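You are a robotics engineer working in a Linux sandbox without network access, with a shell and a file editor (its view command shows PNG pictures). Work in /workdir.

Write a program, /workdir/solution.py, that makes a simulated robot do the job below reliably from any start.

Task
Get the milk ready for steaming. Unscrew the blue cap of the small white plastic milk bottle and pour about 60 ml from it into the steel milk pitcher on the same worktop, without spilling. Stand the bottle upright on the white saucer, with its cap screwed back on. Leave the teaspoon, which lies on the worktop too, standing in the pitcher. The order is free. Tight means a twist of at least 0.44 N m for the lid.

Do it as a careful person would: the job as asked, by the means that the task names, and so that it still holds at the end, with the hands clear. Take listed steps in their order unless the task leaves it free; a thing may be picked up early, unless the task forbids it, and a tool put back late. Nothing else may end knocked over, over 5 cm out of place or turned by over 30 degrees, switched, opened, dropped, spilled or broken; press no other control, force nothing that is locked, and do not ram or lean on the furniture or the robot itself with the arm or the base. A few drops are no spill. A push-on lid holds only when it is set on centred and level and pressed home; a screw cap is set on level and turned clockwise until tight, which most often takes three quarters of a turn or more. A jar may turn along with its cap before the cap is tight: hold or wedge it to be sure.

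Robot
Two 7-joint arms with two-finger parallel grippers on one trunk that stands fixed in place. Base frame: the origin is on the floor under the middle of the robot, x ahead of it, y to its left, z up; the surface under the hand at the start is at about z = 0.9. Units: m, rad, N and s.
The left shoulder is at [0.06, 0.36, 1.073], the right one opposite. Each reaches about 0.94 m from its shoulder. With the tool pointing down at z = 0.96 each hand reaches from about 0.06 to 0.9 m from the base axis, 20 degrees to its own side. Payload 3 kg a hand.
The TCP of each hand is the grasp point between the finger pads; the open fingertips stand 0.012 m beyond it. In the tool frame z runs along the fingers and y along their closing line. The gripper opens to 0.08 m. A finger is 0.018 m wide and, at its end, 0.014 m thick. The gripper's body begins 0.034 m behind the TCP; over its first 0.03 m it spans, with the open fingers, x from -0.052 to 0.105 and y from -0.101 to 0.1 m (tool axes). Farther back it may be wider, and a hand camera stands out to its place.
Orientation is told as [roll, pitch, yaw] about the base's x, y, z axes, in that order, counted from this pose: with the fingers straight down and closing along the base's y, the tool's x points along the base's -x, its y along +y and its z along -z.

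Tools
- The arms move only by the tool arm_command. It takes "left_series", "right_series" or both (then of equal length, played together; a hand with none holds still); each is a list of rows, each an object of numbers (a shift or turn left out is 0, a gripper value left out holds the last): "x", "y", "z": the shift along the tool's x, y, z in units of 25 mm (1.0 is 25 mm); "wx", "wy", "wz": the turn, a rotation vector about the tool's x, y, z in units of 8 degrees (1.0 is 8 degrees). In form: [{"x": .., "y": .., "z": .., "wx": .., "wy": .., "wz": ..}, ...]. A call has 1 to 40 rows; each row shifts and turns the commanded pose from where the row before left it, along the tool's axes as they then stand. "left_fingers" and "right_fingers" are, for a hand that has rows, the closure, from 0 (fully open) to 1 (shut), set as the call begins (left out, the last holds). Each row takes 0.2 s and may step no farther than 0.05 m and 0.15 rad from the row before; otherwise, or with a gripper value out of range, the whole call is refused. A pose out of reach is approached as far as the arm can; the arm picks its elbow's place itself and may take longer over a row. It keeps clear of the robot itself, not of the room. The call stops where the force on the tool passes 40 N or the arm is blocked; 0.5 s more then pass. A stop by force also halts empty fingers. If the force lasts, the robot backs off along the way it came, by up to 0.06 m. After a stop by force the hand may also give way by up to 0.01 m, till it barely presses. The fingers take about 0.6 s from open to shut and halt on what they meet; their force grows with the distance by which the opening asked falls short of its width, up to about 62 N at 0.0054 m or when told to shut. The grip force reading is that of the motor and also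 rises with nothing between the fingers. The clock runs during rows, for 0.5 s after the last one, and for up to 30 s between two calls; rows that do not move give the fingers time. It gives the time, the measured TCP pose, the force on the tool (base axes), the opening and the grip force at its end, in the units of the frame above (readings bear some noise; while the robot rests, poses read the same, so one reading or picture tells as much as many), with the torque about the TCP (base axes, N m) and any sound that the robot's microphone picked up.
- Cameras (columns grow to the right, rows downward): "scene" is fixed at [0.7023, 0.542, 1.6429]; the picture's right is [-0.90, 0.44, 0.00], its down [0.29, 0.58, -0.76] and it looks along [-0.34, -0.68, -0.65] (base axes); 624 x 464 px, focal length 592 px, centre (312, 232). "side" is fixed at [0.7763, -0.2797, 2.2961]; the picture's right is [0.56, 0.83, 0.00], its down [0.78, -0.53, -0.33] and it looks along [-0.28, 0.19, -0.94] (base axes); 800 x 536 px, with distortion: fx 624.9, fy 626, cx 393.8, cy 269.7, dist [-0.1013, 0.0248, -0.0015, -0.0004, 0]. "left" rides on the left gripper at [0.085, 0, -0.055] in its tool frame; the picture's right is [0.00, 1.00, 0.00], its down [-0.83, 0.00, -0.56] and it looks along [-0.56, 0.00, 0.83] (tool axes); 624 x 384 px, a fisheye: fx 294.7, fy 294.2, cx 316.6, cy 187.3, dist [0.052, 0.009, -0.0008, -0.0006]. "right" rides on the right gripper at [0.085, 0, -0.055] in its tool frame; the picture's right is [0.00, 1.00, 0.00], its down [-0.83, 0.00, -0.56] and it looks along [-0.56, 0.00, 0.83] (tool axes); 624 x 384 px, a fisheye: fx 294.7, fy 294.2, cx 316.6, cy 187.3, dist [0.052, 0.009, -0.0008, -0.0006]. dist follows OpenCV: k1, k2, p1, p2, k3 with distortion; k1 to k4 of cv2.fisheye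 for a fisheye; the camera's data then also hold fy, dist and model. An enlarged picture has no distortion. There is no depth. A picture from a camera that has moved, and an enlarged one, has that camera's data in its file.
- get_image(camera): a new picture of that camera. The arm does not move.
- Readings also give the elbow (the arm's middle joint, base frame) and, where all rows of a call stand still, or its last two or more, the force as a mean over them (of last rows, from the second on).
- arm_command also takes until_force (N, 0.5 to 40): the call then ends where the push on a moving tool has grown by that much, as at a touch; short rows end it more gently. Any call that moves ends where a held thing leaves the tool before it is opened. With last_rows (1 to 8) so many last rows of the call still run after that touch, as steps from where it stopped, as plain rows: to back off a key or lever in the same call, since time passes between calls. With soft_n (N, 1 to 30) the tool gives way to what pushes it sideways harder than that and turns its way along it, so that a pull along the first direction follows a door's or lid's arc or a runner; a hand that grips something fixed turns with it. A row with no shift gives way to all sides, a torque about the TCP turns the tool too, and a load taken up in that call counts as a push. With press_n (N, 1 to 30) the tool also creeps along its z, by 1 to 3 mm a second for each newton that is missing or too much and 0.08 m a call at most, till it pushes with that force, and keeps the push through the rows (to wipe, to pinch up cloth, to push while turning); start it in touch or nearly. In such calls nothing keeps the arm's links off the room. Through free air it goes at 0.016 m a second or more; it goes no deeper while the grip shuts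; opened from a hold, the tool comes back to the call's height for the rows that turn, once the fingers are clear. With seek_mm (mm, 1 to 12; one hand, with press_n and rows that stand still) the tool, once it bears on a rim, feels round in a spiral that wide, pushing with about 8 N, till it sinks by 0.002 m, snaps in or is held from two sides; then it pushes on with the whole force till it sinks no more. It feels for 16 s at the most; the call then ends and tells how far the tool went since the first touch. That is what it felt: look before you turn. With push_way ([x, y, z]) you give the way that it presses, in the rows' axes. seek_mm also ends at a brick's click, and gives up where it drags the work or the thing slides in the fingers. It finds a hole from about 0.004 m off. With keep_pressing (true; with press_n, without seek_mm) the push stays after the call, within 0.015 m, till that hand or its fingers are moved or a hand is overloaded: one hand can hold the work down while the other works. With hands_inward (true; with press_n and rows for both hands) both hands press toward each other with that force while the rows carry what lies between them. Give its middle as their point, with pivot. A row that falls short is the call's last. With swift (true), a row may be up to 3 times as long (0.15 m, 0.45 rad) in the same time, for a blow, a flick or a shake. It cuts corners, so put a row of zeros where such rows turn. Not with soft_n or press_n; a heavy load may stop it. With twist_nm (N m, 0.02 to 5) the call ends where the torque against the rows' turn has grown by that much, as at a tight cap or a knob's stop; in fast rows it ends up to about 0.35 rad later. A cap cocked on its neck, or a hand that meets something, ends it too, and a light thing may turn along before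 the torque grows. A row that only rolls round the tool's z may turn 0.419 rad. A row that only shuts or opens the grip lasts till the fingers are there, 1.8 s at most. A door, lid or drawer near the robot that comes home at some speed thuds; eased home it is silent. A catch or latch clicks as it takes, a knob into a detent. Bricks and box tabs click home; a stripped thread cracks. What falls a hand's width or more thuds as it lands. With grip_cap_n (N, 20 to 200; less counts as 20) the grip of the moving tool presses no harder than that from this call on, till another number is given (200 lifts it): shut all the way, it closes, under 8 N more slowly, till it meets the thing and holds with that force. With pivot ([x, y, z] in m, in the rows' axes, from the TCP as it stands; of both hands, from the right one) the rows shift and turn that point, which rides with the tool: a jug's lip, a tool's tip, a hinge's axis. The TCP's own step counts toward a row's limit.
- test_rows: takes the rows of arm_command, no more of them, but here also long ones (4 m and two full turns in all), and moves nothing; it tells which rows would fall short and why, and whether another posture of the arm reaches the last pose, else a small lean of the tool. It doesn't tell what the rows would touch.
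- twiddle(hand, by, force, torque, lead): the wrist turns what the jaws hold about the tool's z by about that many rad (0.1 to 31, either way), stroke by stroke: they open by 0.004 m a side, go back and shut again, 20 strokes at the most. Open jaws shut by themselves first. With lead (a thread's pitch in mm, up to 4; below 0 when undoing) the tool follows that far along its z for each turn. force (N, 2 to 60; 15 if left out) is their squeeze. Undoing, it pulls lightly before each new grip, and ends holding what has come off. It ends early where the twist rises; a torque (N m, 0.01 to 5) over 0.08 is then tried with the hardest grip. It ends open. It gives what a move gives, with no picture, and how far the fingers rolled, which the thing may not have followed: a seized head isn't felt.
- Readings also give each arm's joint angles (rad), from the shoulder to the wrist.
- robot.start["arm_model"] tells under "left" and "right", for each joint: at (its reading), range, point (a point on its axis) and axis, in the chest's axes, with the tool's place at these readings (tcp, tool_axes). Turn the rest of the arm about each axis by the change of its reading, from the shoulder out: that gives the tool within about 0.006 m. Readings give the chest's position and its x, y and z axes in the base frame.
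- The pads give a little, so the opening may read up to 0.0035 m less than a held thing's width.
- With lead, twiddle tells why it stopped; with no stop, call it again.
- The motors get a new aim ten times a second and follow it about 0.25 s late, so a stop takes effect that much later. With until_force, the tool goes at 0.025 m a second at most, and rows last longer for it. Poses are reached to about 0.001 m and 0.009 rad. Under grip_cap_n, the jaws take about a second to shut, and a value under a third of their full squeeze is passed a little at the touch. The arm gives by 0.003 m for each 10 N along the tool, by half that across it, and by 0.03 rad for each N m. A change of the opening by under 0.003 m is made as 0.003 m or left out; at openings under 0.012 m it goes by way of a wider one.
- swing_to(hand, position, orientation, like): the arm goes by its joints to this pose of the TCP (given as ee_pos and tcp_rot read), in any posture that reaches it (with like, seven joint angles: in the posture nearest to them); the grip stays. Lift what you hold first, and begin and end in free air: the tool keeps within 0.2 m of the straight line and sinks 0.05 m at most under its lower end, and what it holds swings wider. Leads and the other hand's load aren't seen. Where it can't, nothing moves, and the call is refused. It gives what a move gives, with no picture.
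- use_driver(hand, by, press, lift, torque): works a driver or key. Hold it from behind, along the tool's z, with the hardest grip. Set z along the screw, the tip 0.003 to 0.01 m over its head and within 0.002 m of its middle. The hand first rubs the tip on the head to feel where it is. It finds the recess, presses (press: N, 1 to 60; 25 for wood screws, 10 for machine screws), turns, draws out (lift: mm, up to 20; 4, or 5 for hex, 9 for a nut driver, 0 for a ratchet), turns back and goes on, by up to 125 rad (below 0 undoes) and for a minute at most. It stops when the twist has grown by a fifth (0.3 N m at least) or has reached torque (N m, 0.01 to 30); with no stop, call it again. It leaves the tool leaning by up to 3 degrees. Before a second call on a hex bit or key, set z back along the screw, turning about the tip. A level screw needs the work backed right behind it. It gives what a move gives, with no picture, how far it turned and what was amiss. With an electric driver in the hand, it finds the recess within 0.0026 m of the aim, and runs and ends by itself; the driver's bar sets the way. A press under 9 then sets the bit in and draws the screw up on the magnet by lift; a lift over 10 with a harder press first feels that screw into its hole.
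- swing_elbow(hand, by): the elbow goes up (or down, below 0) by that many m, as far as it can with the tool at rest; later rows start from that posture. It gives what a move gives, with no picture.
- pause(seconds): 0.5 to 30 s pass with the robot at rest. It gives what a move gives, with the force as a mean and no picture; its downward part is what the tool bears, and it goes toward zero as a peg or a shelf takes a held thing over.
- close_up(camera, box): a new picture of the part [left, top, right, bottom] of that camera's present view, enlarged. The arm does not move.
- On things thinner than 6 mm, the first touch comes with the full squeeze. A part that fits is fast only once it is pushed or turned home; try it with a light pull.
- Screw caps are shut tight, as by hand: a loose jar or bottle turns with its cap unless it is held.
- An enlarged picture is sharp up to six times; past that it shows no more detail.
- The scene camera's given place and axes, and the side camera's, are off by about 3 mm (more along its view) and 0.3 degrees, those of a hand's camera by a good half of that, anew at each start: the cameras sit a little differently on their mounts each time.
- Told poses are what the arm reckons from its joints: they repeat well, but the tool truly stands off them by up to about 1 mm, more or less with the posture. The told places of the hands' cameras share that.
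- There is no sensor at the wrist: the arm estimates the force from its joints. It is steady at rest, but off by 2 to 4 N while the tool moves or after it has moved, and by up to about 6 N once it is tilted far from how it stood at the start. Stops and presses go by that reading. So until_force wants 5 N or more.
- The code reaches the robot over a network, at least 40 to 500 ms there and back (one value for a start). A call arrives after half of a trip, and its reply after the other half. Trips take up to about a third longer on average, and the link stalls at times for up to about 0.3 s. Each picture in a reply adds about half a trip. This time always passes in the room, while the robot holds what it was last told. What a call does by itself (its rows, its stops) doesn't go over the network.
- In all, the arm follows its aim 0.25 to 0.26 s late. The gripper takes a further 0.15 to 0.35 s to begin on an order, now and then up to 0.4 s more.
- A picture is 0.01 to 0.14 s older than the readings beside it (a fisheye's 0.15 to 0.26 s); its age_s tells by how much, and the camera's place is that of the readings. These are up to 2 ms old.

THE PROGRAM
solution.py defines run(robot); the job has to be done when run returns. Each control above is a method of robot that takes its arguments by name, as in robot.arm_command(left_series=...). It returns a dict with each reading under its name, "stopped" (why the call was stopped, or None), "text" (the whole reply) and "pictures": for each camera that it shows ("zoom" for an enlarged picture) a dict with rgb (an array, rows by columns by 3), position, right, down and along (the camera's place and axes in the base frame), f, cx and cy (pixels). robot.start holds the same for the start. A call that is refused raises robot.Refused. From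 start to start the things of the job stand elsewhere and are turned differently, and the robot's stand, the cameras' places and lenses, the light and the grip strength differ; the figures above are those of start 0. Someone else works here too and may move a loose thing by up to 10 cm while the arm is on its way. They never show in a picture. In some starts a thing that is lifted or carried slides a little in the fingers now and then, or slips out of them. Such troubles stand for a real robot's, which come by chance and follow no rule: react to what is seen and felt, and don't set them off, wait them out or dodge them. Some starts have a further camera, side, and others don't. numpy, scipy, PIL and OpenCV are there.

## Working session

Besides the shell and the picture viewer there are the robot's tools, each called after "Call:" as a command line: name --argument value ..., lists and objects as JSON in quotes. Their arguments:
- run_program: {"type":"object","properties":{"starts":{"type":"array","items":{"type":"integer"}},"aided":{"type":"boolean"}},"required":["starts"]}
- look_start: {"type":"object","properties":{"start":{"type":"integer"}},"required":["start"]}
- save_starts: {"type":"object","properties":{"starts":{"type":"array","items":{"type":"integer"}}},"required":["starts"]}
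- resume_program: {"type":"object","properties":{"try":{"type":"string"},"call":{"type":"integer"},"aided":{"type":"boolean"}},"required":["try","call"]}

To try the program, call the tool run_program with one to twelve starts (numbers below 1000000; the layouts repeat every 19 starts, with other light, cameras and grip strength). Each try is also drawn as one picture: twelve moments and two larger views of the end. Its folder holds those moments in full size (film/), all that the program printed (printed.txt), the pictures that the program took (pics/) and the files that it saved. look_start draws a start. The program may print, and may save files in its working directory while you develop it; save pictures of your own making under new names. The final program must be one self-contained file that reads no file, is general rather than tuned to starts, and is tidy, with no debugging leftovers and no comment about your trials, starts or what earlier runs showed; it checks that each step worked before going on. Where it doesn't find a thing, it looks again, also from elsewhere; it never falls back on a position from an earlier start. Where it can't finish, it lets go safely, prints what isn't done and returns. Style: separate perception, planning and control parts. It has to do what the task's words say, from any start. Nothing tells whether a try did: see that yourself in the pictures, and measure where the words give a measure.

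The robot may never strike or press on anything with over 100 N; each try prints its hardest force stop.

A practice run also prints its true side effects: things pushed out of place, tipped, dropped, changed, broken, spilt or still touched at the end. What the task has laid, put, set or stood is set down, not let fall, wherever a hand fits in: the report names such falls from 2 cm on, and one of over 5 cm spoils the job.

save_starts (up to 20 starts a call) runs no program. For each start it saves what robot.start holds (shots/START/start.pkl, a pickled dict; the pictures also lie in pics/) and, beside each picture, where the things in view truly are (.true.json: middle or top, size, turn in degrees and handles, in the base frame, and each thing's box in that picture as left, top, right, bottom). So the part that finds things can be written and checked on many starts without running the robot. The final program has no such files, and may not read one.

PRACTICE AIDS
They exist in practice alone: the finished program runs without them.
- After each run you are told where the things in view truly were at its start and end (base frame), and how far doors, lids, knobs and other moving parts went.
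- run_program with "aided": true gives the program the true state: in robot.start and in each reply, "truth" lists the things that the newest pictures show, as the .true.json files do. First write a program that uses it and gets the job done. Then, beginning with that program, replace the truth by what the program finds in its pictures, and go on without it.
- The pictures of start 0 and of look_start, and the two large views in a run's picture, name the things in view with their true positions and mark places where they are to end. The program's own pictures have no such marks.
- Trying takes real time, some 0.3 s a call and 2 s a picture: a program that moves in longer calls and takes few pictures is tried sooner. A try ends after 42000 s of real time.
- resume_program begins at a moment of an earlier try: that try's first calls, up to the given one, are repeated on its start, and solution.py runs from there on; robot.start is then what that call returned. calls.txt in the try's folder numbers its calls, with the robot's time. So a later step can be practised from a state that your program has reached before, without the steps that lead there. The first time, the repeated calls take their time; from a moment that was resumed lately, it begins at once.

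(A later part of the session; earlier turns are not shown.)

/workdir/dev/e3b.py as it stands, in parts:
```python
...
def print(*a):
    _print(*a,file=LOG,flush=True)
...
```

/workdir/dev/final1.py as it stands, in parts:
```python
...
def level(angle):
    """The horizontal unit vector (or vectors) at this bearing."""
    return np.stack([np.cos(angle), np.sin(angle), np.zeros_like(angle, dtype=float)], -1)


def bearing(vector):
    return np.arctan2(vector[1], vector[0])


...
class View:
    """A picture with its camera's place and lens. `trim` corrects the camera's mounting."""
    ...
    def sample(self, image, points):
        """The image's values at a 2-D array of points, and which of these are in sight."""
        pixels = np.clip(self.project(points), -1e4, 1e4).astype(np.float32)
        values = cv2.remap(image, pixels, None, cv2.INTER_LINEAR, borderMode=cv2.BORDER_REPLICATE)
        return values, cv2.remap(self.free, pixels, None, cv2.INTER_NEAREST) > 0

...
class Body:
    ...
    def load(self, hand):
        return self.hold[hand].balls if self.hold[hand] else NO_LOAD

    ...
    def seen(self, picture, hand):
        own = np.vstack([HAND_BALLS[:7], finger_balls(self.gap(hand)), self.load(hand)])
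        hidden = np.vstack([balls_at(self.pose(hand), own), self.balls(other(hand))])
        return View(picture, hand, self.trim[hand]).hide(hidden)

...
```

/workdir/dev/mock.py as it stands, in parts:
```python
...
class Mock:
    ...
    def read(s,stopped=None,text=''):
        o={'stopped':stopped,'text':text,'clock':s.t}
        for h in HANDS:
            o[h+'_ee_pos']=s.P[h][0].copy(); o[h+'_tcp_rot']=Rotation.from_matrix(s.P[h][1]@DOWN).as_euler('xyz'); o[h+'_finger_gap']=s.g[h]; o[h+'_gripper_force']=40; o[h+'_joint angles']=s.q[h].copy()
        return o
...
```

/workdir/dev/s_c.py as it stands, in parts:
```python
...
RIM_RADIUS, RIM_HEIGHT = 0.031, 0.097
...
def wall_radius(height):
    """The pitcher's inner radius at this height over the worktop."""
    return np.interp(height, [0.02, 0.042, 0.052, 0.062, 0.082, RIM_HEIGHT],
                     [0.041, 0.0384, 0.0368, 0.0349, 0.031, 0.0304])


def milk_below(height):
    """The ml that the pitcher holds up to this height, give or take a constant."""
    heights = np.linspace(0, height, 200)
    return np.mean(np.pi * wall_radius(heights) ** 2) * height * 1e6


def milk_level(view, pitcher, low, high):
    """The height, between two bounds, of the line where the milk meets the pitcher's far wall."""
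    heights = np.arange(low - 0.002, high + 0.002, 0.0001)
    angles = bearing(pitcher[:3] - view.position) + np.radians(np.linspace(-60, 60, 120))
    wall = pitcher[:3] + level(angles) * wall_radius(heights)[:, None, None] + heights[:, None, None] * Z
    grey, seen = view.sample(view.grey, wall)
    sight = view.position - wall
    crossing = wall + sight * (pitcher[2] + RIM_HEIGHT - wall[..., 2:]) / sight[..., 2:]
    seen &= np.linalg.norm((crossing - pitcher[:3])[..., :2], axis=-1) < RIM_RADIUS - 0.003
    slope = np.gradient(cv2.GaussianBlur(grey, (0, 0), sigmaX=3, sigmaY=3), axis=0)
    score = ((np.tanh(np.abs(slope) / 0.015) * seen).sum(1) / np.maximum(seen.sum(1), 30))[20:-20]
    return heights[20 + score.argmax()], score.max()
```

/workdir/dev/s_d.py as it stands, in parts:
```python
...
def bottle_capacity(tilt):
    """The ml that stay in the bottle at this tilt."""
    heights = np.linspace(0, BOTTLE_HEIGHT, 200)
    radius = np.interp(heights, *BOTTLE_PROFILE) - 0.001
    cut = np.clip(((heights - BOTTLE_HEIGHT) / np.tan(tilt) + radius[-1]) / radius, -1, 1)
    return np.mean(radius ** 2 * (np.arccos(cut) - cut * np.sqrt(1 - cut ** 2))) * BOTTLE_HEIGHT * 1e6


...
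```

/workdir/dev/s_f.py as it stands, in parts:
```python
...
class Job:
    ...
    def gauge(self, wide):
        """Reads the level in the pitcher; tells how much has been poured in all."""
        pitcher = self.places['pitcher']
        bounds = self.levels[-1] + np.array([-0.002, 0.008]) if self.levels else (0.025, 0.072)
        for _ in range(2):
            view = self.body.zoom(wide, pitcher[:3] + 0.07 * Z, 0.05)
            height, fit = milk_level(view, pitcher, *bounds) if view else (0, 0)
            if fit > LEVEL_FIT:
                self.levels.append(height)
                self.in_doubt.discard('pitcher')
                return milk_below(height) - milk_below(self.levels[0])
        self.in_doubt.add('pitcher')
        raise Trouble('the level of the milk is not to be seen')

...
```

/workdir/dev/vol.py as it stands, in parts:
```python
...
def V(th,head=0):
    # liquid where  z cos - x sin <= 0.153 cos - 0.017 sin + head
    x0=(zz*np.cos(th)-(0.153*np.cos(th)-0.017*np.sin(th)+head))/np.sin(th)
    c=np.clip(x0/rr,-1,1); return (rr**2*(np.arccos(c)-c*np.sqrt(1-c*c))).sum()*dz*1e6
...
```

```bash
cd /workdir/dev && mkdir -p bak10 && cp s_?.py bak10/ && python3 - <<'EOF'
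s=open('s_c.py').read()
i=s.index('def milk_level')
s=s[:i]+'''def milk_level(view, pitcher, low, high):
    """The height, between two bounds, of the line where the milk meets the pitcher's far wall, and how
    clearly it shows. Unlike shadows and reflections, that line is a sharp step in brightness or colour."""
    heights, across = np.arange(low - 0.003, high + 0.003, 0.0001), np.linspace(-1, 1, 120)
    angles = bearing(pitcher[:3] - view.position) + across * np.pi / 3
    wall = pitcher[:3] + level(angles) * wall_radius(heights)[:, None, None] + heights[:, None, None] * Z
    (grey, seen), (blue, _) = view.sample(view.grey, wall), view.sample(view.blue, wall)
    sight = view.position - wall
    crossing = wall + sight * (pitcher[2] + RIM_HEIGHT - wall[..., 2:]) / sight[..., 2:]
    seen &= np.linalg.norm((crossing - pitcher[:3])[..., :2], axis=-1) < RIM_RADIUS - 0.003
    slope = np.hypot(*[np.gradient(cv2.GaussianBlur(image, (0, 0), sigmaX=0.8, sigmaY=2), axis=0)
                       for image in (grey, 4 * blue)])
    sharp = np.tanh((slope - (np.roll(slope, 8, 0) + np.roll(slope, -8, 0)) / 2) / 0.01) * seen
    slants = np.rint(np.outer(range(-14, 15, 2), across)).astype(int)
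    lines = np.arange(30, len(heights) - 30)[:, None, None] + slants, np.arange(len(across))
    score = (sharp[lines].sum(-1) / np.maximum(seen[lines].sum(-1), 30)).max(1)
    return heights[30 + score.argmax()], score.max()


'''
open('s_c.py','w').write(s)
s=open('s_f.py').read()
s=s.replace("return milk_below(height) - milk_below(self.levels[0])","return milk_below(height) - milk_below(np.median(self.levels[:3]))")
open('s_f.py','w').write(s)
EOF
grep -n "levels\|LEVEL_FIT" s_?.py
cat > g7.py <<'EOF'
import glob,json,os,sys,pickle,time
for f in 'abc': exec(open(f'/workdir/dev/s_{f}.py').read())
allf=[];none=[]
for d in sorted(glob.glob('/workdir/runs/02[0136]_start*')):
    hs=[];fs=[]
    for f in sorted(glob.glob(d+'/v*.pkl')):
        v=pickle.load(open(f,'rb'))
        if 'gauge' in v['where'] and v['pic'].get('model')!='fisheye':
            view=View(v['pic'],'left',v['trim']); view.free=np.unpackbits(v['free']).reshape(view.grey.shape)
            lo,hi=(hs[-1]-.002,hs[-1]+.008) if hs else (.025,.072); t=time.time()
            h,sc=milk_level(view,v['places']['pitcher'],lo,hi); t=time.time()-t; hs.append(h); fs.append(sc)
            none.append(milk_level(view,v['places']['pitcher'],h+.002,h+.008)[1])
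    allf+=fs
    print(d[23:],f'{milk_below(hs[-1])-milk_below(np.median(hs[:3])):.1f} min {min(fs):.2f}',' '.join(f'{a*1e3:.1f}' for a in hs))
print(np.sort(allf)[:10].round(2),np.percentile(none,[50,90,99,100]).round(2),t)
EOF
python3 g7.py
```

```text
s_f.py:5:HELD_FIT, LEVEL_FIT, HANDLE_CONTRAST = 0.4, 0.22, 0.25
s_f.py:23:        self.levels = []
s_f.py:437:        bounds = self.levels[-1] + np.array([-0.002, 0.008]) if self.levels else (0.025, 0.072)
s_f.py:441:            if fit > LEVEL_FIT:
s_f.py:442:                self.levels.append(height)
s_f.py:444:                return milk_below(height) - milk_below(np.median(self.levels[:3]))
100 60.2 min 0.70 49.4 49.4 49.2 49.3 49.5 49.3 49.2 49.1 49.1 50.4 51.6 53.5 56.6 59.0 61.2 62.9 64.3
101 59.9 min 0.61 48.2 47.7 48.1 48.2 48.0 49.2 52.3 53.6 55.0 57.5 59.7 61.5 62.0 62.7
102 58.7 min 0.72 48.8 48.6 49.0 48.6 49.2 49.0 48.8 49.0 48.2 49.1 49.6 51.5 53.4 55.6 57.4 59.7 61.7 63.2
103 56.0 min 0.63 47.6 47.6 47.6 47.4 48.7 50.1 53.9 57.2 58.6 60.4 61.1
104 60.8 min 0.68 47.9 47.8 48.0 47.7 47.9 47.7 47.7 47.7 48.3 50.8 54.1 57.4 60.6 62.7
105 57.1 min 0.67 49.1 48.9 49.0 49.1 49.2 51.4 54.3 56.6 57.8 60.3 62.3 63.0
106 55.4 min 0.56 49.3 49.3 49.4 49.2 49.2 49.3 49.1 49.9 51.5 53.9 57.0 59.9 62.9
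107 58.3 min 0.50 47.6 47.5 47.6 47.7 47.5 47.4 47.8 50.1 52.6 54.8 57.8 60.8 61.7
108 60.5 min 0.87 48.1 47.7 47.6 48.3 48.1 50.0 52.3 55.7 57.1 59.4 61.1 62.4
109 58.5 min 0.66 49.2 49.2 49.3 49.1 49.4 51.2 53.9 56.7 59.9 62.3 62.3 63.7 63.6
110 56.4 min 0.67 48.8 48.9 48.4 48.7 48.8 48.8 48.4 48.5 48.6 48.6 48.8 50.4 53.2 54.3 56.6 58.4 60.4 62.6
111 55.2 min 0.62 49.2 49.0 48.9 49.1 50.5 53.5 55.5 57.0 59.1 61.5 62.5
112 61.7 min 0.72 48.2 48.3 48.0 48.2 48.3 48.3 48.2 48.4 49.6 52.5 55.6 58.7 60.6 63.3
113 60.0 min 0.71 48.6 48.7 48.4 48.9 48.4 49.6 52.1 55.6 58.1 60.3 62.4 63.3
114 46.4 min 0.45 48.9 48.9 48.8 49.2 49.1 49.0 48.9 49.1 51.1 53.0 54.5 56.5 58.3 60.1
115 60.0 min 0.71 49.2 49.2 48.8 49.5 49.2 49.2 48.8 51.2 53.0 55.1 57.0 58.9 61.4 63.2 64.0
116 49.0 min 0.72 49.0 49.0 48.8 48.7 48.8 49.0 49.1 49.0 49.1 48.9 49.5 50.6 52.9 55.3 58.5 60.9
117 63.5 min 0.59 48.3 48.3 48.3 48.2 48.1 48.3 48.0 48.2 48.5 48.2 49.2 51.4 52.8 57.5 61.1 61.5 63.2 63.9
118 59.0 min 0.69 49.5 49.5 49.6 49.4 51.1 53.7 56.6 58.9 60.3 61.6 63.5 64.1
2001 60.8 min 0.68 47.9 47.9 47.7 47.6 47.9 47.9 47.9 47.9 48.0 47.8 48.9 50.8 53.3 56.8 60.2 62.7
2002 58.1 min 0.72 48.5 48.3 48.6 48.8 48.3 50.5 52.2 54.0 55.8 58.1 59.7 61.1 62.7
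2003 58.0 min 0.65 48.1 48.2 48.1 47.9 47.9 48.4 48.4 49.6 51.7 53.6 55.9 56.9 59.6 62.2
2004 59.5 min 0.74 48.7 48.7 48.6 48.7 48.6 48.9 50.8 53.1 56.1 58.6 60.4 62.7 63.3
2005 60.2 min 0.72 48.9 48.9 48.7 48.7 49.0 48.8 48.7 48.9 48.8 49.1 50.1 52.1 55.1 57.5 59.3 61.5 63.7
31007 57.0 min 0.52 47.0 47.4 47.1 47.2 47.1 47.0 47.1 47.2 47.3 47.7 49.0 51.3 54.3 57.1 59.2 60.8
31008 60.1 min 0.63 48.4 48.2 48.4 48.0 48.2 48.3 48.1 48.3 49.3 50.4 53.3 55.2 57.9 59.6 62.1 63.1
31009 58.7 min 0.61 48.2 48.2 48.1 48.3 48.3 47.9 48.3 48.2 47.6 48.2 48.7 50.8 52.6 55.0 56.3 58.5 60.8 62.5
31010 60.6 min 0.63 48.1 48.1 48.1 48.1 48.1 48.2 47.8 48.1 49.1 51.1 53.8 57.6 61.2 62.9
31011 59.6 min 0.57 48.0 47.9 48.0 48.0 48.1 48.0 48.0 47.8 48.4 50.8 53.4 56.1 58.1 60.5 62.5
31012 60.1 min 0.59 49.0 48.8 49.0 48.7 48.9 48.8 48.9 49.1 49.6 51.8 53.7 54.0 55.6 58.9 61.9 63.8
31013 59.7 min 0.70 49.0 49.0 49.0 49.0 48.9 49.1 49.1 49.0 48.8 49.4 50.2 52.2 54.2 56.3 58.7 60.5 62.1 63.7
31014 62.3 min 0.74 49.0 48.9 49.3 49.0 48.9 48.9 48.9 49.5 51.0 54.0 56.8 58.8 61.1 63.3 64.4
31015 60.5 min 0.63 49.0 49.2 48.7 48.9 49.1 49.0 48.8 49.6 49.8 53.2 55.9 57.5 59.6 61.9 63.9
31016 61.1 min 0.74 48.6 48.5 48.6 48.5 48.8 48.6 50.4 52.7 54.5 56.2 58.1 60.1 61.8 63.6
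31017 61.8 min 0.57 48.2 48.0 48.1 48.1 47.9 48.0 48.9 51.1 53.4 55.4 57.0 58.7 60.9 63.2
31018 56.9 min 0.77 48.7 48.7 48.7 48.7 50.8 54.3 56.9 59.4 61.8 62.6
39995 59.3 min 0.77 49.0 49.1 49.0 48.9 48.8 49.0 48.7 49.4 51.3 53.3 56.5 59.7 63.6
39997 56.8 min 0.72 48.8 48.8 48.6 48.7 48.8 48.9 48.9 49.7 51.6 54.3 56.7 60.2 62.7
40002 59.4 min 0.70 49.0 48.9 48.6 48.9 49.0 48.6 49.3 50.5 52.8 55.3 57.1 58.5 60.5 62.8 63.5
40003 55.9 min 0.45 47.8 47.8 48.0 47.9 48.0 47.7 48.4 50.0 52.0 54.5 56.6 58.6 60.3 61.3
40004 60.6 min 0.74 47.6 47.7 47.6 47.4 47.4 47.9 47.6 47.5 47.6 47.5 47.5 48.1 49.8 51.9 54.2 56.7 58.2 60.5 62.3
40005 60.3 min 0.82 49.2 48.9 49.4 48.9 50.6 53.7 55.2 56.9 58.9 61.0 62.3 63.1 64.1
40007 60.0 min 0.70 47.9 48.1 47.8 48.1 48.3 48.0 48.0 47.9 48.3 48.2 49.2 52.3 55.0 58.2 60.4 62.5
40008 57.3 min 0.65 47.8 47.9 47.9 48.0 47.7 49.6 52.3 54.2 56.7 58.1 60.1 61.8
40009 58.3 min 0.73 48.2 48.2 48.4 48.1 48.1 48.2 48.1 48.1 48.3 49.0 50.4 52.8 55.9 58.4 60.9 62.4
40010 58.5 min 0.42 48.8 48.6 48.6 48.7 50.2 51.9 56.0 58.8 61.0 62.0 62.6 62.9
40011 61.5 min 0.66 48.6 48.7 48.6 48.7 48.7 48.7 48.7 48.6 48.6 48.5 49.2 50.4 52.6 55.7 58.8 61.9 63.7
40013 58.8 min 0.70 48.0 48.3 48.0 47.8 47.8 47.6 48.2 49.8 51.9 54.0 56.2 58.5 60.3 62.3
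[0.42 0.45 0.45 0.5  0.51 0.51 0.52 0.53 0.53 0.54] [0.09 0.14 0.19 0.24] 0.004831790924072266
```

```bash
cd /workdir/dev && sed -i 's/HELD_FIT, LEVEL_FIT, HANDLE_CONTRAST = 0.4, 0.22, 0.25/HELD_FIT, LEVEL_FIT, HANDLE_CONTRAST = 0.4, 0.25, 0.25/' s_f.py && grep -n "def bottle_capacity" -A14 s_d.py && cat > g8.py <<'EOF'
import glob,re
for f in 'abcd': exec(open(f'/workdir/dev/s_{f}.py').read())
rows=[];ids=[]
ds=sorted(glob.glob('/workdir/runs/02[0136]_start*'))
for n,d in enumerate(ds):
    L=np.array([[float(x) for x in re.findall(r'ml (\S+) score \S+ tilt (\S+) t (\S+)',l)[0]] for l in open(d+'/log.txt') if l.startswith('   level')])
    cap=np.array([bottle_capacity(np.radians(t)) for t in L[:,1]])
    for i in range(2,len(L)-2):
        flow=(L[i+1,0]-L[i-1,0])/(L[i+1,2]-L[i-1,2])
        if L[i-1,0]-np.median(L[:4,0])>6 and L[i+1,1]>L[i,1]-3 and flow>2: rows.append((L[i,0],flow,cap[i])); ids.append(n)
rows=np.array(rows); ids=np.array(ids); D=np.eye(len(ds))[ids]
A=np.c_[rows[:,0],rows[:,1],D]; x=np.linalg.lstsq(A,-rows[:,2],rcond=None)[0]
print(len(rows),'bottle ml per gauge ml',x[0].round(3),'per ml/s of flow',x[1].round(2),'rms',np.std(A@x+rows[:,2]).round(2))
EOF
python3 g8.py; cat vol.py | head -30
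```

```text
469:def bottle_capacity(tilt):
470-    """The ml that stay in the bottle at this tilt."""
471-    heights = np.linspace(0, BOTTLE_HEIGHT, 200)
472-    radius = np.interp(heights, *BOTTLE_PROFILE) - 0.001
473-    cut = np.clip(((heights - BOTTLE_HEIGHT) / np.tan(tilt) + radius[-1]) / radius, -1, 1)
474-    return np.mean(radius ** 2 * (np.arccos(cut) - cut * np.sqrt(1 - cut ** 2))) * BOTTLE_HEIGHT * 1e6
475-
476-
477-class Dosing:
478-    """Steers the bottle's tilt so that the flow eases off as the pitcher fills."""
479-
480-    def __init__(self, tilt, clock, poured):
481-        self.capacities = np.array([bottle_capacity(each) for each in TILTS])
482-        self.tilt, self.clock, self.poured = tilt, clock, poured
483-
171 bottle ml per gauge ml 1.109 per ml/s of flow 4.59 rms 8.93
import numpy as np
PROF=np.array([(0.031,0.001),(0.0352,0.008),(0.0352,0.100),(0.0322,0.112),(0.0262,0.123),(0.0185,0.132),(0.017,0.135),(0.017,0.153)])
zz=np.linspace(0.001,0.153,300); rr=np.interp(zz,PROF[:,1],PROF[:,0]); dz=zz[1]-zz[0]
def V(th,head=0):
    # liquid where  z cos - x sin <= 0.153 cos - 0.017 sin + head
    x0=(zz*np.cos(th)-(0.153*np.cos(th)-0.017*np.sin(th)+head))/np.sin(th)
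    c=np.clip(x0/rr,-1,1); return (rr**2*(np.arccos(c)-c*np.sqrt(1-c*c))).sum()*dz*1e6
if __name__=='__main__':
    cum=np.cumsum(np.pi*rr**2)*dz*1e6
    for d in range(20,96,4):
        v=V(np.radians(d)); print(d,round(v),round(V(np.radians(d),0.003)),round(V(np.radians(d),0.006)),'level',round(np.interp(v,cum,zz),4))
```

View /workdir/dev/out/b.png

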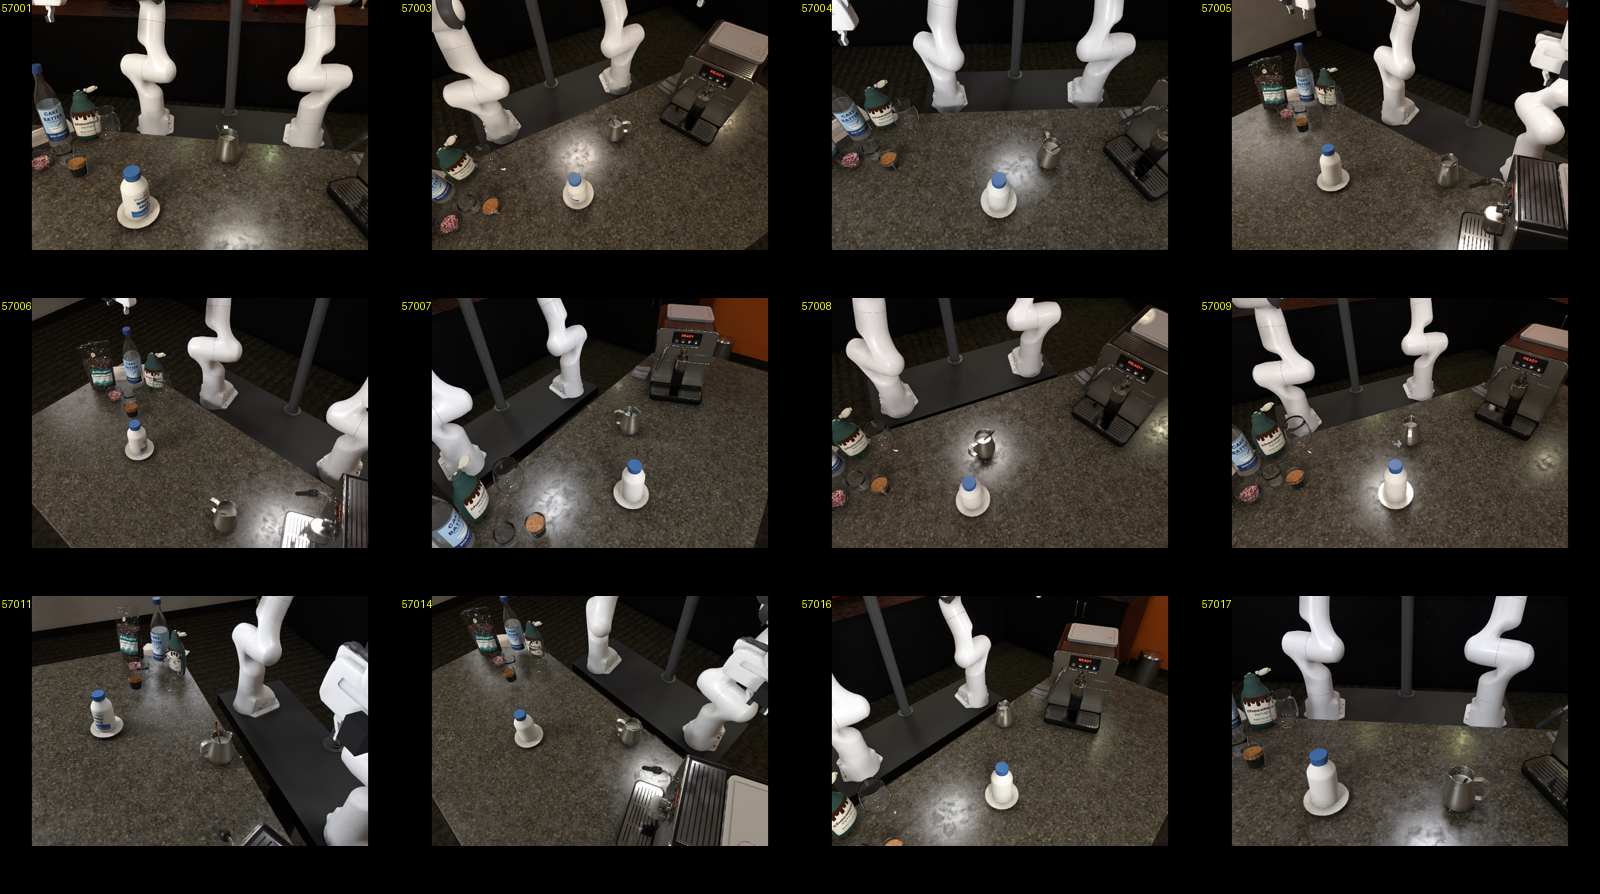

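```bash
cd /workdir/dev && cat > g9.py <<'EOF'
import glob,re,pickle,numpy as np
for f in 'abc': exec(open(f'/workdir/dev/s_{f}.py').read())
from vol import V
from scipy.interpolate import RegularGridInterpolator as RG
ths=np.radians(np.arange(15,100,1.)); hd=np.linspace(-0.03,0.03,121); VV=np.array([[V(t,h) for h in hd] for t in ths]); vs=np.arange(100,520,2.)
head=RG((ths,vs),np.array([np.interp(vs,r,hd) for r in VV]),bounds_error=False,fill_value=None)
D=[]
for d in sorted(glob.glob('/workdir/runs/02[0136]_start*')):
    L=np.array([[float(x) for x in re.findall(r'tilt (\S+) t (\S+)',l)[0]] for l in open(d+'/log.txt') if l.startswith('   level')]); hs=[]
    for f in sorted(glob.glob(d+'/v*.pkl')):
        v=pickle.load(open(f,'rb'))
        if 'gauge' in v['where'] and v['pic'].get('model')!='fisheye':
            view=View(v['pic'],'left',v['trim']); view.free=np.unpackbits(v['free']).reshape(view.grey.shape)
            hs.append(milk_level(view,v['places']['pitcher'],*((hs[-1]-.002,hs[-1]+.008) if hs else (.025,.072)))[0])
    if len(hs)!=len(L): continue
    ml=np.array([milk_below(h) for h in hs]); ml-=np.median(ml[:3]); n=np.argmax(np.r_[np.diff(L[:,0])<-8,True])+1
    D.append((L[1:n,1],np.radians(L[1:n,0]),ml[1:n]))
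pickle.dump((D,ths,vs,hd,VV),open('out/dose.pkl','wb'))
T=np.arange(0,22,0.05); TH=np.array([np.interp(T+t[0],t,th) for t,th,m in D])
def sim(p):
    s,lk,e,h0,lag=p[:5]; v=p[5:].copy(); out=[]
    for i in range(len(T)):
        out.append(p[5:]-v); v=v-0.05*np.exp(lk)*np.maximum((head(np.c_[TH[:,i],v])*1e3-h0)/4,0)**e
    out=np.array(out).T
    return np.concatenate([np.interp(t-t[0]-lag,T,o)/s-m for (t,th,m),o in zip(D,out)])
v0=[V(th[np.argmax(m>3)],0.002) for t,th,m in D]
for fix in (None,0.8,1.0,1.2):
    fn=sim if fix is None else (lambda p:sim(np.r_[fix,p[1:]]))
    r=least_squares(fn,np.r_[1,2,1.5,0,0.2,v0],x_scale=np.r_[.1,.3,.2,1,.1,[5]*len(D)],loss='soft_l1',max_nfev=14)
    print(fix,len(D),r.x[:5].round(2),'rms',np.std(r.fun).round(2),'cost',round(r.cost,1),'V0',r.x[5:].min().round(),r.x[5:].max().round(),flush=True)
EOF
time python3 g9.py
```

```text
None 48 [ 1.2   2.31  1.75 -2.52  0.26] rms 1.63 cost 258.1 V0 300.0 449.0
0.8 48 [ 1.    1.81  0.55 -0.86 -0.3 ] rms 2.08 cost 411.4 V0 299.0 443.0
1.0 48 [ 1.    2.08  1.46 -1.69 -0.27] rms 1.83 cost 310.0 V0 298.0 444.0
1.2 48 [ 1.    2.51  1.44 -2.3   0.13] rms 1.61 cost 271.6 V0 295.0 446.0/workdir/dev/g9.py:23: RuntimeWarning: divide by zero encountered in power
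  out.append(p[5:]-v); v=v-0.05*np.exp(lk)*np.maximum((head(np.c_[TH[:,i],v])*1e3-h0)/4,0)**e

real	1m5.942s
user	0m58.622s
sys	0m1.933s
```

```bash
cd /workdir; ls runs | head -30 | tr '\n' ' '; grep -n "fill\|gauge\|   level" runs/026_start40003/log.txt | cut -c1-260 | head -60; python3 - <<'EOF'
import json,glob
f=glob.glob('/workdir/shots/0/pics/*scene.true.json') or glob.glob('/workdir/shots/*/*/*.true.json') or glob.glob('/workdir/shots/*/*.true.json')
for t in (lambda d: d if isinstance(d,list) else d.get('things',d))(json.load(open(f[0]))):
    if t['name'] in ('milk bottle','milk pitcher'): print(t)
EOF
```

```text
002_start0 003_start12 003_start13 004_start0 005_start0 006_start1 006_start11 006_start16 006_start17 006_start18 006_start2 006_start4 006_start6 006_start7 006_start8 007_start1 007_start4 007_start7 007_start8 008_start20 008_start23 008_start26 008_start27 008_start30 009_start38 009_start40 009_start41 009_start43 009_start47 009_start48 75:65 t=141.7 pour/fill get_image {camera: left} 
76:66 t=141.7 fill/gauge close_up {camera: left, box: [271, 82, 363, 174]} 
77:   level 46.8 ml 236.3 score 0.44 tilt 19.7 t 141.7
78:67 t=144.3 pour/fill arm_command {right: 6} | r [0.4817, -0.142, 1.0007] [-0.006, -0.897, 0.902] F[-0.2, -2.5, -0.7] g0.0673 38.8 el[0.06, -0.35, 1.4] 
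79:68 t=144.3 fill/gauge close_up {camera: left, box: [271, 82, 363, 174]} 
80:   level 46.3 ml 234.1 score 0.45 tilt 38.2 t 144.3
81:69 t=145.5 pour/fill arm_command {right: 2} | r [0.4771, -0.1469, 0.9992] [0.002, -0.759, 0.888] F[-0.2, -1.0, -1.1] g0.0673 38.9 el[0.06, -0.35, 1.4] 
82:70 t=145.5 fill/gauge close_up {camera: left, box: [271, 82, 363, 174]} 
83:   level 46.4 ml 234.6 score 0.46 tilt 46.1 t 145.5
84:71 t=146.8 pour/fill arm_command {right: 2} | r [0.4737, -0.1514, 0.9986] [-0.002, -0.621, 0.901] F[-1.2, -1.8, -0.4] g0.0673 38.6 el[0.05, -0.35, 1.4] 
85:72 t=146.8 fill/gauge close_up {camera: left, box: [271, 82, 363, 174]} 
86:   level 46.4 ml 234.6 score 0.46 tilt 54.0 t 146.8
87:73 t=148.0 pour/fill arm_command {right: 2} | r [0.4721, -0.1549, 0.9971] [-0.002, -0.531, 0.89] F[-0.6, -1.1, 0.9] g0.0673 39.2 el[0.05, -0.35, 1.4] 
88:74 t=148.0 fill/gauge close_up {camera: left, box: [271, 82, 363, 174]} 
89:   level 46.6 ml 235.5 score 0.45 tilt 59.2 t 148.0
90:75 t=149.2 pour/fill arm_command {right: 2} | r [0.4716, -0.1547, 1.0014] [-0.002, -0.463, 0.899] F[-1.2, -1.6, -0.2] g0.0673 38.8 el[0.04, -0.34, 1.4] 
91:76 t=149.2 fill/gauge close_up {camera: left, box: [271, 82, 363, 174]} 
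92:   level 47.8 ml 240.8 score 0.65 tilt 63.1 t 149.2
93:77 t=150.4 pour/fill arm_command {right: 2} | r [0.4704, -0.156, 1.0031] [0.003, -0.419, 0.895] F[-1.5, -2.0, -1.4] g0.0673 39.2 el[0.04, -0.34, 1.4] 
94:78 t=150.4 fill/gauge close_up {camera: left, box: [271, 82, 363, 174]} 
95:   level 48.4 ml 243.4 score 0.68 tilt 65.6 t 150.4
96:79 t=151.6 pour/fill arm_command {right: 2} | r [0.4707, -0.1561, 1.0041] [-0.002, -0.374, 0.89] F[-1.3, -1.1, -0.5] g0.0673 39.3 el[0.04, -0.34, 1.4] 
97:80 t=151.6 fill/gauge close_up {camera: left, box: [271, 82, 363, 174]} 
98:   level 50.1 ml 250.8 score 0.74 tilt 68.2 t 151.6
99:81 t=152.8 pour/fill arm_command {right: 2} | r [0.4704, -0.1563, 1.0051] [0.002, -0.361, 0.895] F[-0.6, -0.9, -0.3] g0.0673 38.9 el[0.04, -0.34, 1.4] 
100:82 t=152.8 fill/gauge close_up {camera: left, box: [271, 82, 363, 174]} 
101:   level 52.1 ml 259.4 score 0.7 tilt 68.9 t 152.8
102:83 t=154.0 pour/fill arm_command {right: 2} | r [0.4695, -0.1573, 1.0069] [-0.006, -0.335, 0.899] F[-1.4, -0.7, -0.9] g0.0673 38.6 el[0.04, -0.34, 1.4] 
103:84 t=154.0 fill/gauge close_up {camera: left, box: [271, 82, 363, 174]} 
104:   level 54.5 ml 269.4 score 0.79 tilt 70.4 t 154.0
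105:85 t=155.2 pour/fill arm_command {right: 2} | r [0.4701, -0.1563, 1.008] [0.002, -0.33, 0.895] F[-1.6, -0.3, -0.5] g0.0673 38.7 el[0.04, -0.34, 1.4] 
106:86 t=155.2 fill/gauge close_up {camera: left, box: [271, 82, 363, 174]} 
107:   level 56.5 ml 277.6 score 0.73 tilt 70.7 t 155.2
108:87 t=156.5 pour/fill arm_command {right: 2} | r [0.4703, -0.1562, 1.0077] [-0.008, -0.311, 0.899] F[-1.8, -0.7, -0.7] g0.0673 38.7 el[0.04, -0.33, 1.4] 
109:88 t=156.5 fill/gauge close_up {camera: left, box: [271, 82, 363, 174]} 
110:   level 58.5 ml 285.7 score 0.89 tilt 71.8 t 156.5
111:89 t=157.7 pour/fill arm_command {right: 2} | r [0.4695, -0.157, 1.0085] [-0.002, -0.308, 0.897] F[-1.3, -1.4, -1.6] g0.0673 38.5 el[0.04, -0.33, 1.4] 
112:90 t=157.7 fill/gauge close_up {camera: left, box: [271, 82, 363, 174]} 
113:   level 60.2 ml 292.4 score 0.92 tilt 72.0 t 157.7
114:91 t=160.5 pour/fill arm_command {right: 10} | r [0.4732, -0.1523, 0.9982] [0.003, -0.593, 0.89] F[-0.6, -1.6, 0.1] g0.0673 38.4 el[0.05, -0.35, 1.4] 
115:92 t=160.5 fill/gauge close_up {camera: left, box: [271, 82, 363, 174]} 
116:   level 61.4 ml 297.0 score 0.97 tilt 55.7 t 160.5
117:93 t=163.1 pour/fill arm_command {right: 9} | r [0.4955, -0.1251, 1.0385] [-0.009, -1.22, 0.897] F[-0.6, -3.8, -1.7] g0.0673 38.8 el[0.06, -0.36, 1.4] 
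{'name': 'milk bottle', 'centre': [0.46, -0.156, 0.976], 'size': [0.072, 0.072, 0.153], 'yaw': -157.0, 'tilt': 0, 'foot_top_z': [0.9, 1.053], 'box': [234, 222, 280, 295]}
{'name': 'milk pitcher', 'centre': [0.346, -0.008, 0.948], 'size': [0.118, 0.083, 0.097], 'yaw': -156.0, 'tilt': 0, 'foot_top_z': [0.9, 0.997], 'box': [334, 255, 390, 329]}
```

```bash
cd /workdir/dev && cat s_e.py; cat build.sh; cat x6.py | head -40
```

```text
# ======================================================================================== control

class Trouble(Exception):
    """A step didn't work."""


class Body:
    """Moves the robot's arms, fingers and cameras, and keeps its latest readings."""

    def __init__(self, robot):
        self.robot, self.readings = robot, robot.start
        self.heading = dict.fromkeys(HANDS, 0.0)
        self.trim = dict.fromkeys(HANDS, np.zeros(6))
        self.hold = dict.fromkeys(HANDS)

    def call(self, control, **arguments):
        try:
            reply = getattr(self.robot, control)(**arguments)
        except self.robot.Refused as refusal:
            raise Trouble(f'the robot refused a call ({refusal})') from refusal
        if 'left_ee_pos' in reply:
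            self.readings = reply
        return reply

    def pose(self, hand):
        axes = Rotation.from_euler('xyz', self.readings[hand + '_tcp_rot']).as_matrix() @ DOWN
        return pose_of(self.readings[hand + '_ee_pos'], axes, self.heading[hand])

    def joints(self, hand):
        return np.array(self.readings[hand + '_joint angles'])

    def state(self):
        return {hand: (self.pose(hand), self.joints(hand)) for hand in HANDS}

    def gap(self, hand):
        return self.readings[hand + '_finger_gap']

    def holds(self, hand):
        return self.hold[hand] and self.hold[hand].name

    def holder(self, name):
        return next((hand for hand in HANDS if self.holds(hand) == name), None)

    def load(self, hand):
        return self.hold[hand].balls if self.hold[hand] else NO_LOAD

    def balls(self, hand):
        return balls_at(self.pose(hand), np.vstack([HAND_BALLS, finger_balls(self.gap(hand)), self.load(hand)]))

    def rows(self, hand, poses):
        rows = []
        for first, second in zip([self.pose(hand)] + poses, poses):
            axes = axes_of(first)
            shift = (second - first)[:3] @ axes / 0.025
            swing = Rotation.from_matrix(axes.T @ axes_of(second)).as_rotvec() / np.radians(8)
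            rows.append(dict(zip(('x', 'y', 'z', 'wx', 'wy', 'wz'), map(float, [*shift, *swing]))))
        return rows

    def can_follow(self, hand, poses):
        """Whether the robot itself finds that the hand can go through these poses."""
        path = densely([self.pose(hand)] + poses, 0.3, 0.7)[1:]
        try:
            reply = self.call('test_rows', **{hand + '_series': self.rows(hand, path)})
        except Trouble:
            return False
        return 'would fall short' not in reply['text']

    def play(self, paths, **options):
        """Takes the hands through equally long lists of poses, a row each; tells why they stopped."""
        count = len(next(iter(paths.values())))
        for first in range(0, count, 40):
            parts = {hand: path[first:first + 40] for hand, path in paths.items()}
            reply = self.call('arm_command', **options,
                              **{hand + '_series': self.rows(hand, part) for hand, part in parts.items()})
            self.heading.update({hand: part[-1][3] for hand, part in parts.items()})
            if reply['stopped']:
                return reply['stopped']
        return None

    def eased(self, hand, poses, pace, count=None):
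        """Poses for the rows that lead through these, gently starting and stopping at each."""
        path = []
        for first, second in zip([self.pose(hand)] + poses, poses):
            rows = count or steps_between(first, second, 0.031 * pace, 0.093 * pace) + 1
            path += [first + (second - first) * (1 - np.cos(np.pi * k / rows)) / 2 for k in range(1, rows + 1)]
        return path

    def check_arrival(self, hand, goal, stopped, slack=0.006):
        miss = self.pose(hand) - goal
        if stopped or np.linalg.norm(miss[:3]) > slack or np.linalg.norm(miss[3:]) > 0.06:
            raise Trouble(f'the {hand} hand did not get where it was sent ({stopped or "it fell short"})')

    def move(self, hand, *poses, pace=1.0):
        pace *= {'body': 0.55, 'bottle': 0.7, 'spoon': 0.8}.get(self.holds(hand), 1)
        self.check_arrival(hand, poses[-1], self.play({hand: self.eased(hand, list(poses), pace) + [poses[-1]]}))

    def move_both(self, goals):
        count = max(len(self.eased(hand, [goal], 1.0)) for hand, goal in goals.items())
        stopped = self.play({hand: self.eased(hand, [goal], 1.0, count) + [goal] for hand, goal in goals.items()})
        if stopped:
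            raise Trouble(f'the hands were stopped ({stopped})')

    def touch(self, hand, goal, force, stride=0.002):
        """Moves slowly toward a pose until the hand meets something; tells whether it did."""
        start = self.pose(hand)
        path = list(np.linspace(start, goal, steps_between(start, goal, stride, 0.05) + 1)[1:])
        stopped = self.play({hand: path}, until_force=force)
        if stopped and 'as much as was asked' in stopped:
            return True
        self.check_arrival(hand, goal, stopped, 0.01)
        return False

    def fingers(self, hand, gap, force=200, rows=5):
        self.call('arm_command', **{hand + '_series': [{'x': 0}] * rows, hand + '_fingers': 1 - gap / 0.08},
                  grip_cap_n=force)

    def grips(self, hand, least, most):
        """Whether the fingers press on something whose width lies between these two."""
        return least < self.gap(hand) < most and self.readings[hand + '_gripper_force'] > 10

    def twiddle(self, hand, **arguments):
        before = self.joints(hand)[6]
        reply = self.call('twiddle', hand=hand, **arguments)
        self.heading[hand] += (self.joints(hand)[6] - before) * (1 if hand == 'left' else -1)
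        return reply

    def seen(self, picture, hand):
        own = np.vstack([HAND_BALLS[:7], finger_balls(self.gap(hand)), self.load(hand)])
        hidden = np.vstack([balls_at(self.pose(hand), own), self.balls(other(hand))])
        return View(picture, hand, self.trim[hand]).hide(hidden)

    def look(self, hand):
        return self.seen(self.call('get_image', camera=hand)['pictures'][hand], hand)

    def zoom(self, wide, point, radius):
        """An enlarged picture of what lies around a point in a hand's wide view; None if out of sight."""
        middle, half = wide.project(point), radius / wide.pixel_size(point)
        size = np.array(wide.grey.shape[::-1])
        if ((middle < 0.3 * half) | (middle > size - 0.3 * half)).any():
            return None
        return self.zoom_box(wide.camera, np.r_[np.maximum(middle - half, 0), np.minimum(middle + half, size)])

    def zoom_box(self, hand, box):
        return self.seen(self.call('close_up', camera=hand, box=[int(edge) for edge in box])['pictures']['zoom'], hand)


#!/bin/bash
# build.sh [extra dev files...]  (no args = final, clean)
cd /workdir/dev; cat s_?.py "$@" > ../solution.py; python3 -c "import ast;ast.parse(open('/workdir/solution.py').read())"; wc -l ../solution.py
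def run(robot):
    try:
        job = resumed(robot, RUN, CALL); body = job.body
        job.park(*HANDS)
        job.rake_spoon()
        for step in [job.stand_spoon, job.let_go]: print(step.__name__, job.attempt(step))
    except Exception: log(traceback.format_exc()); print(traceback.format_exc()[-300:])
```

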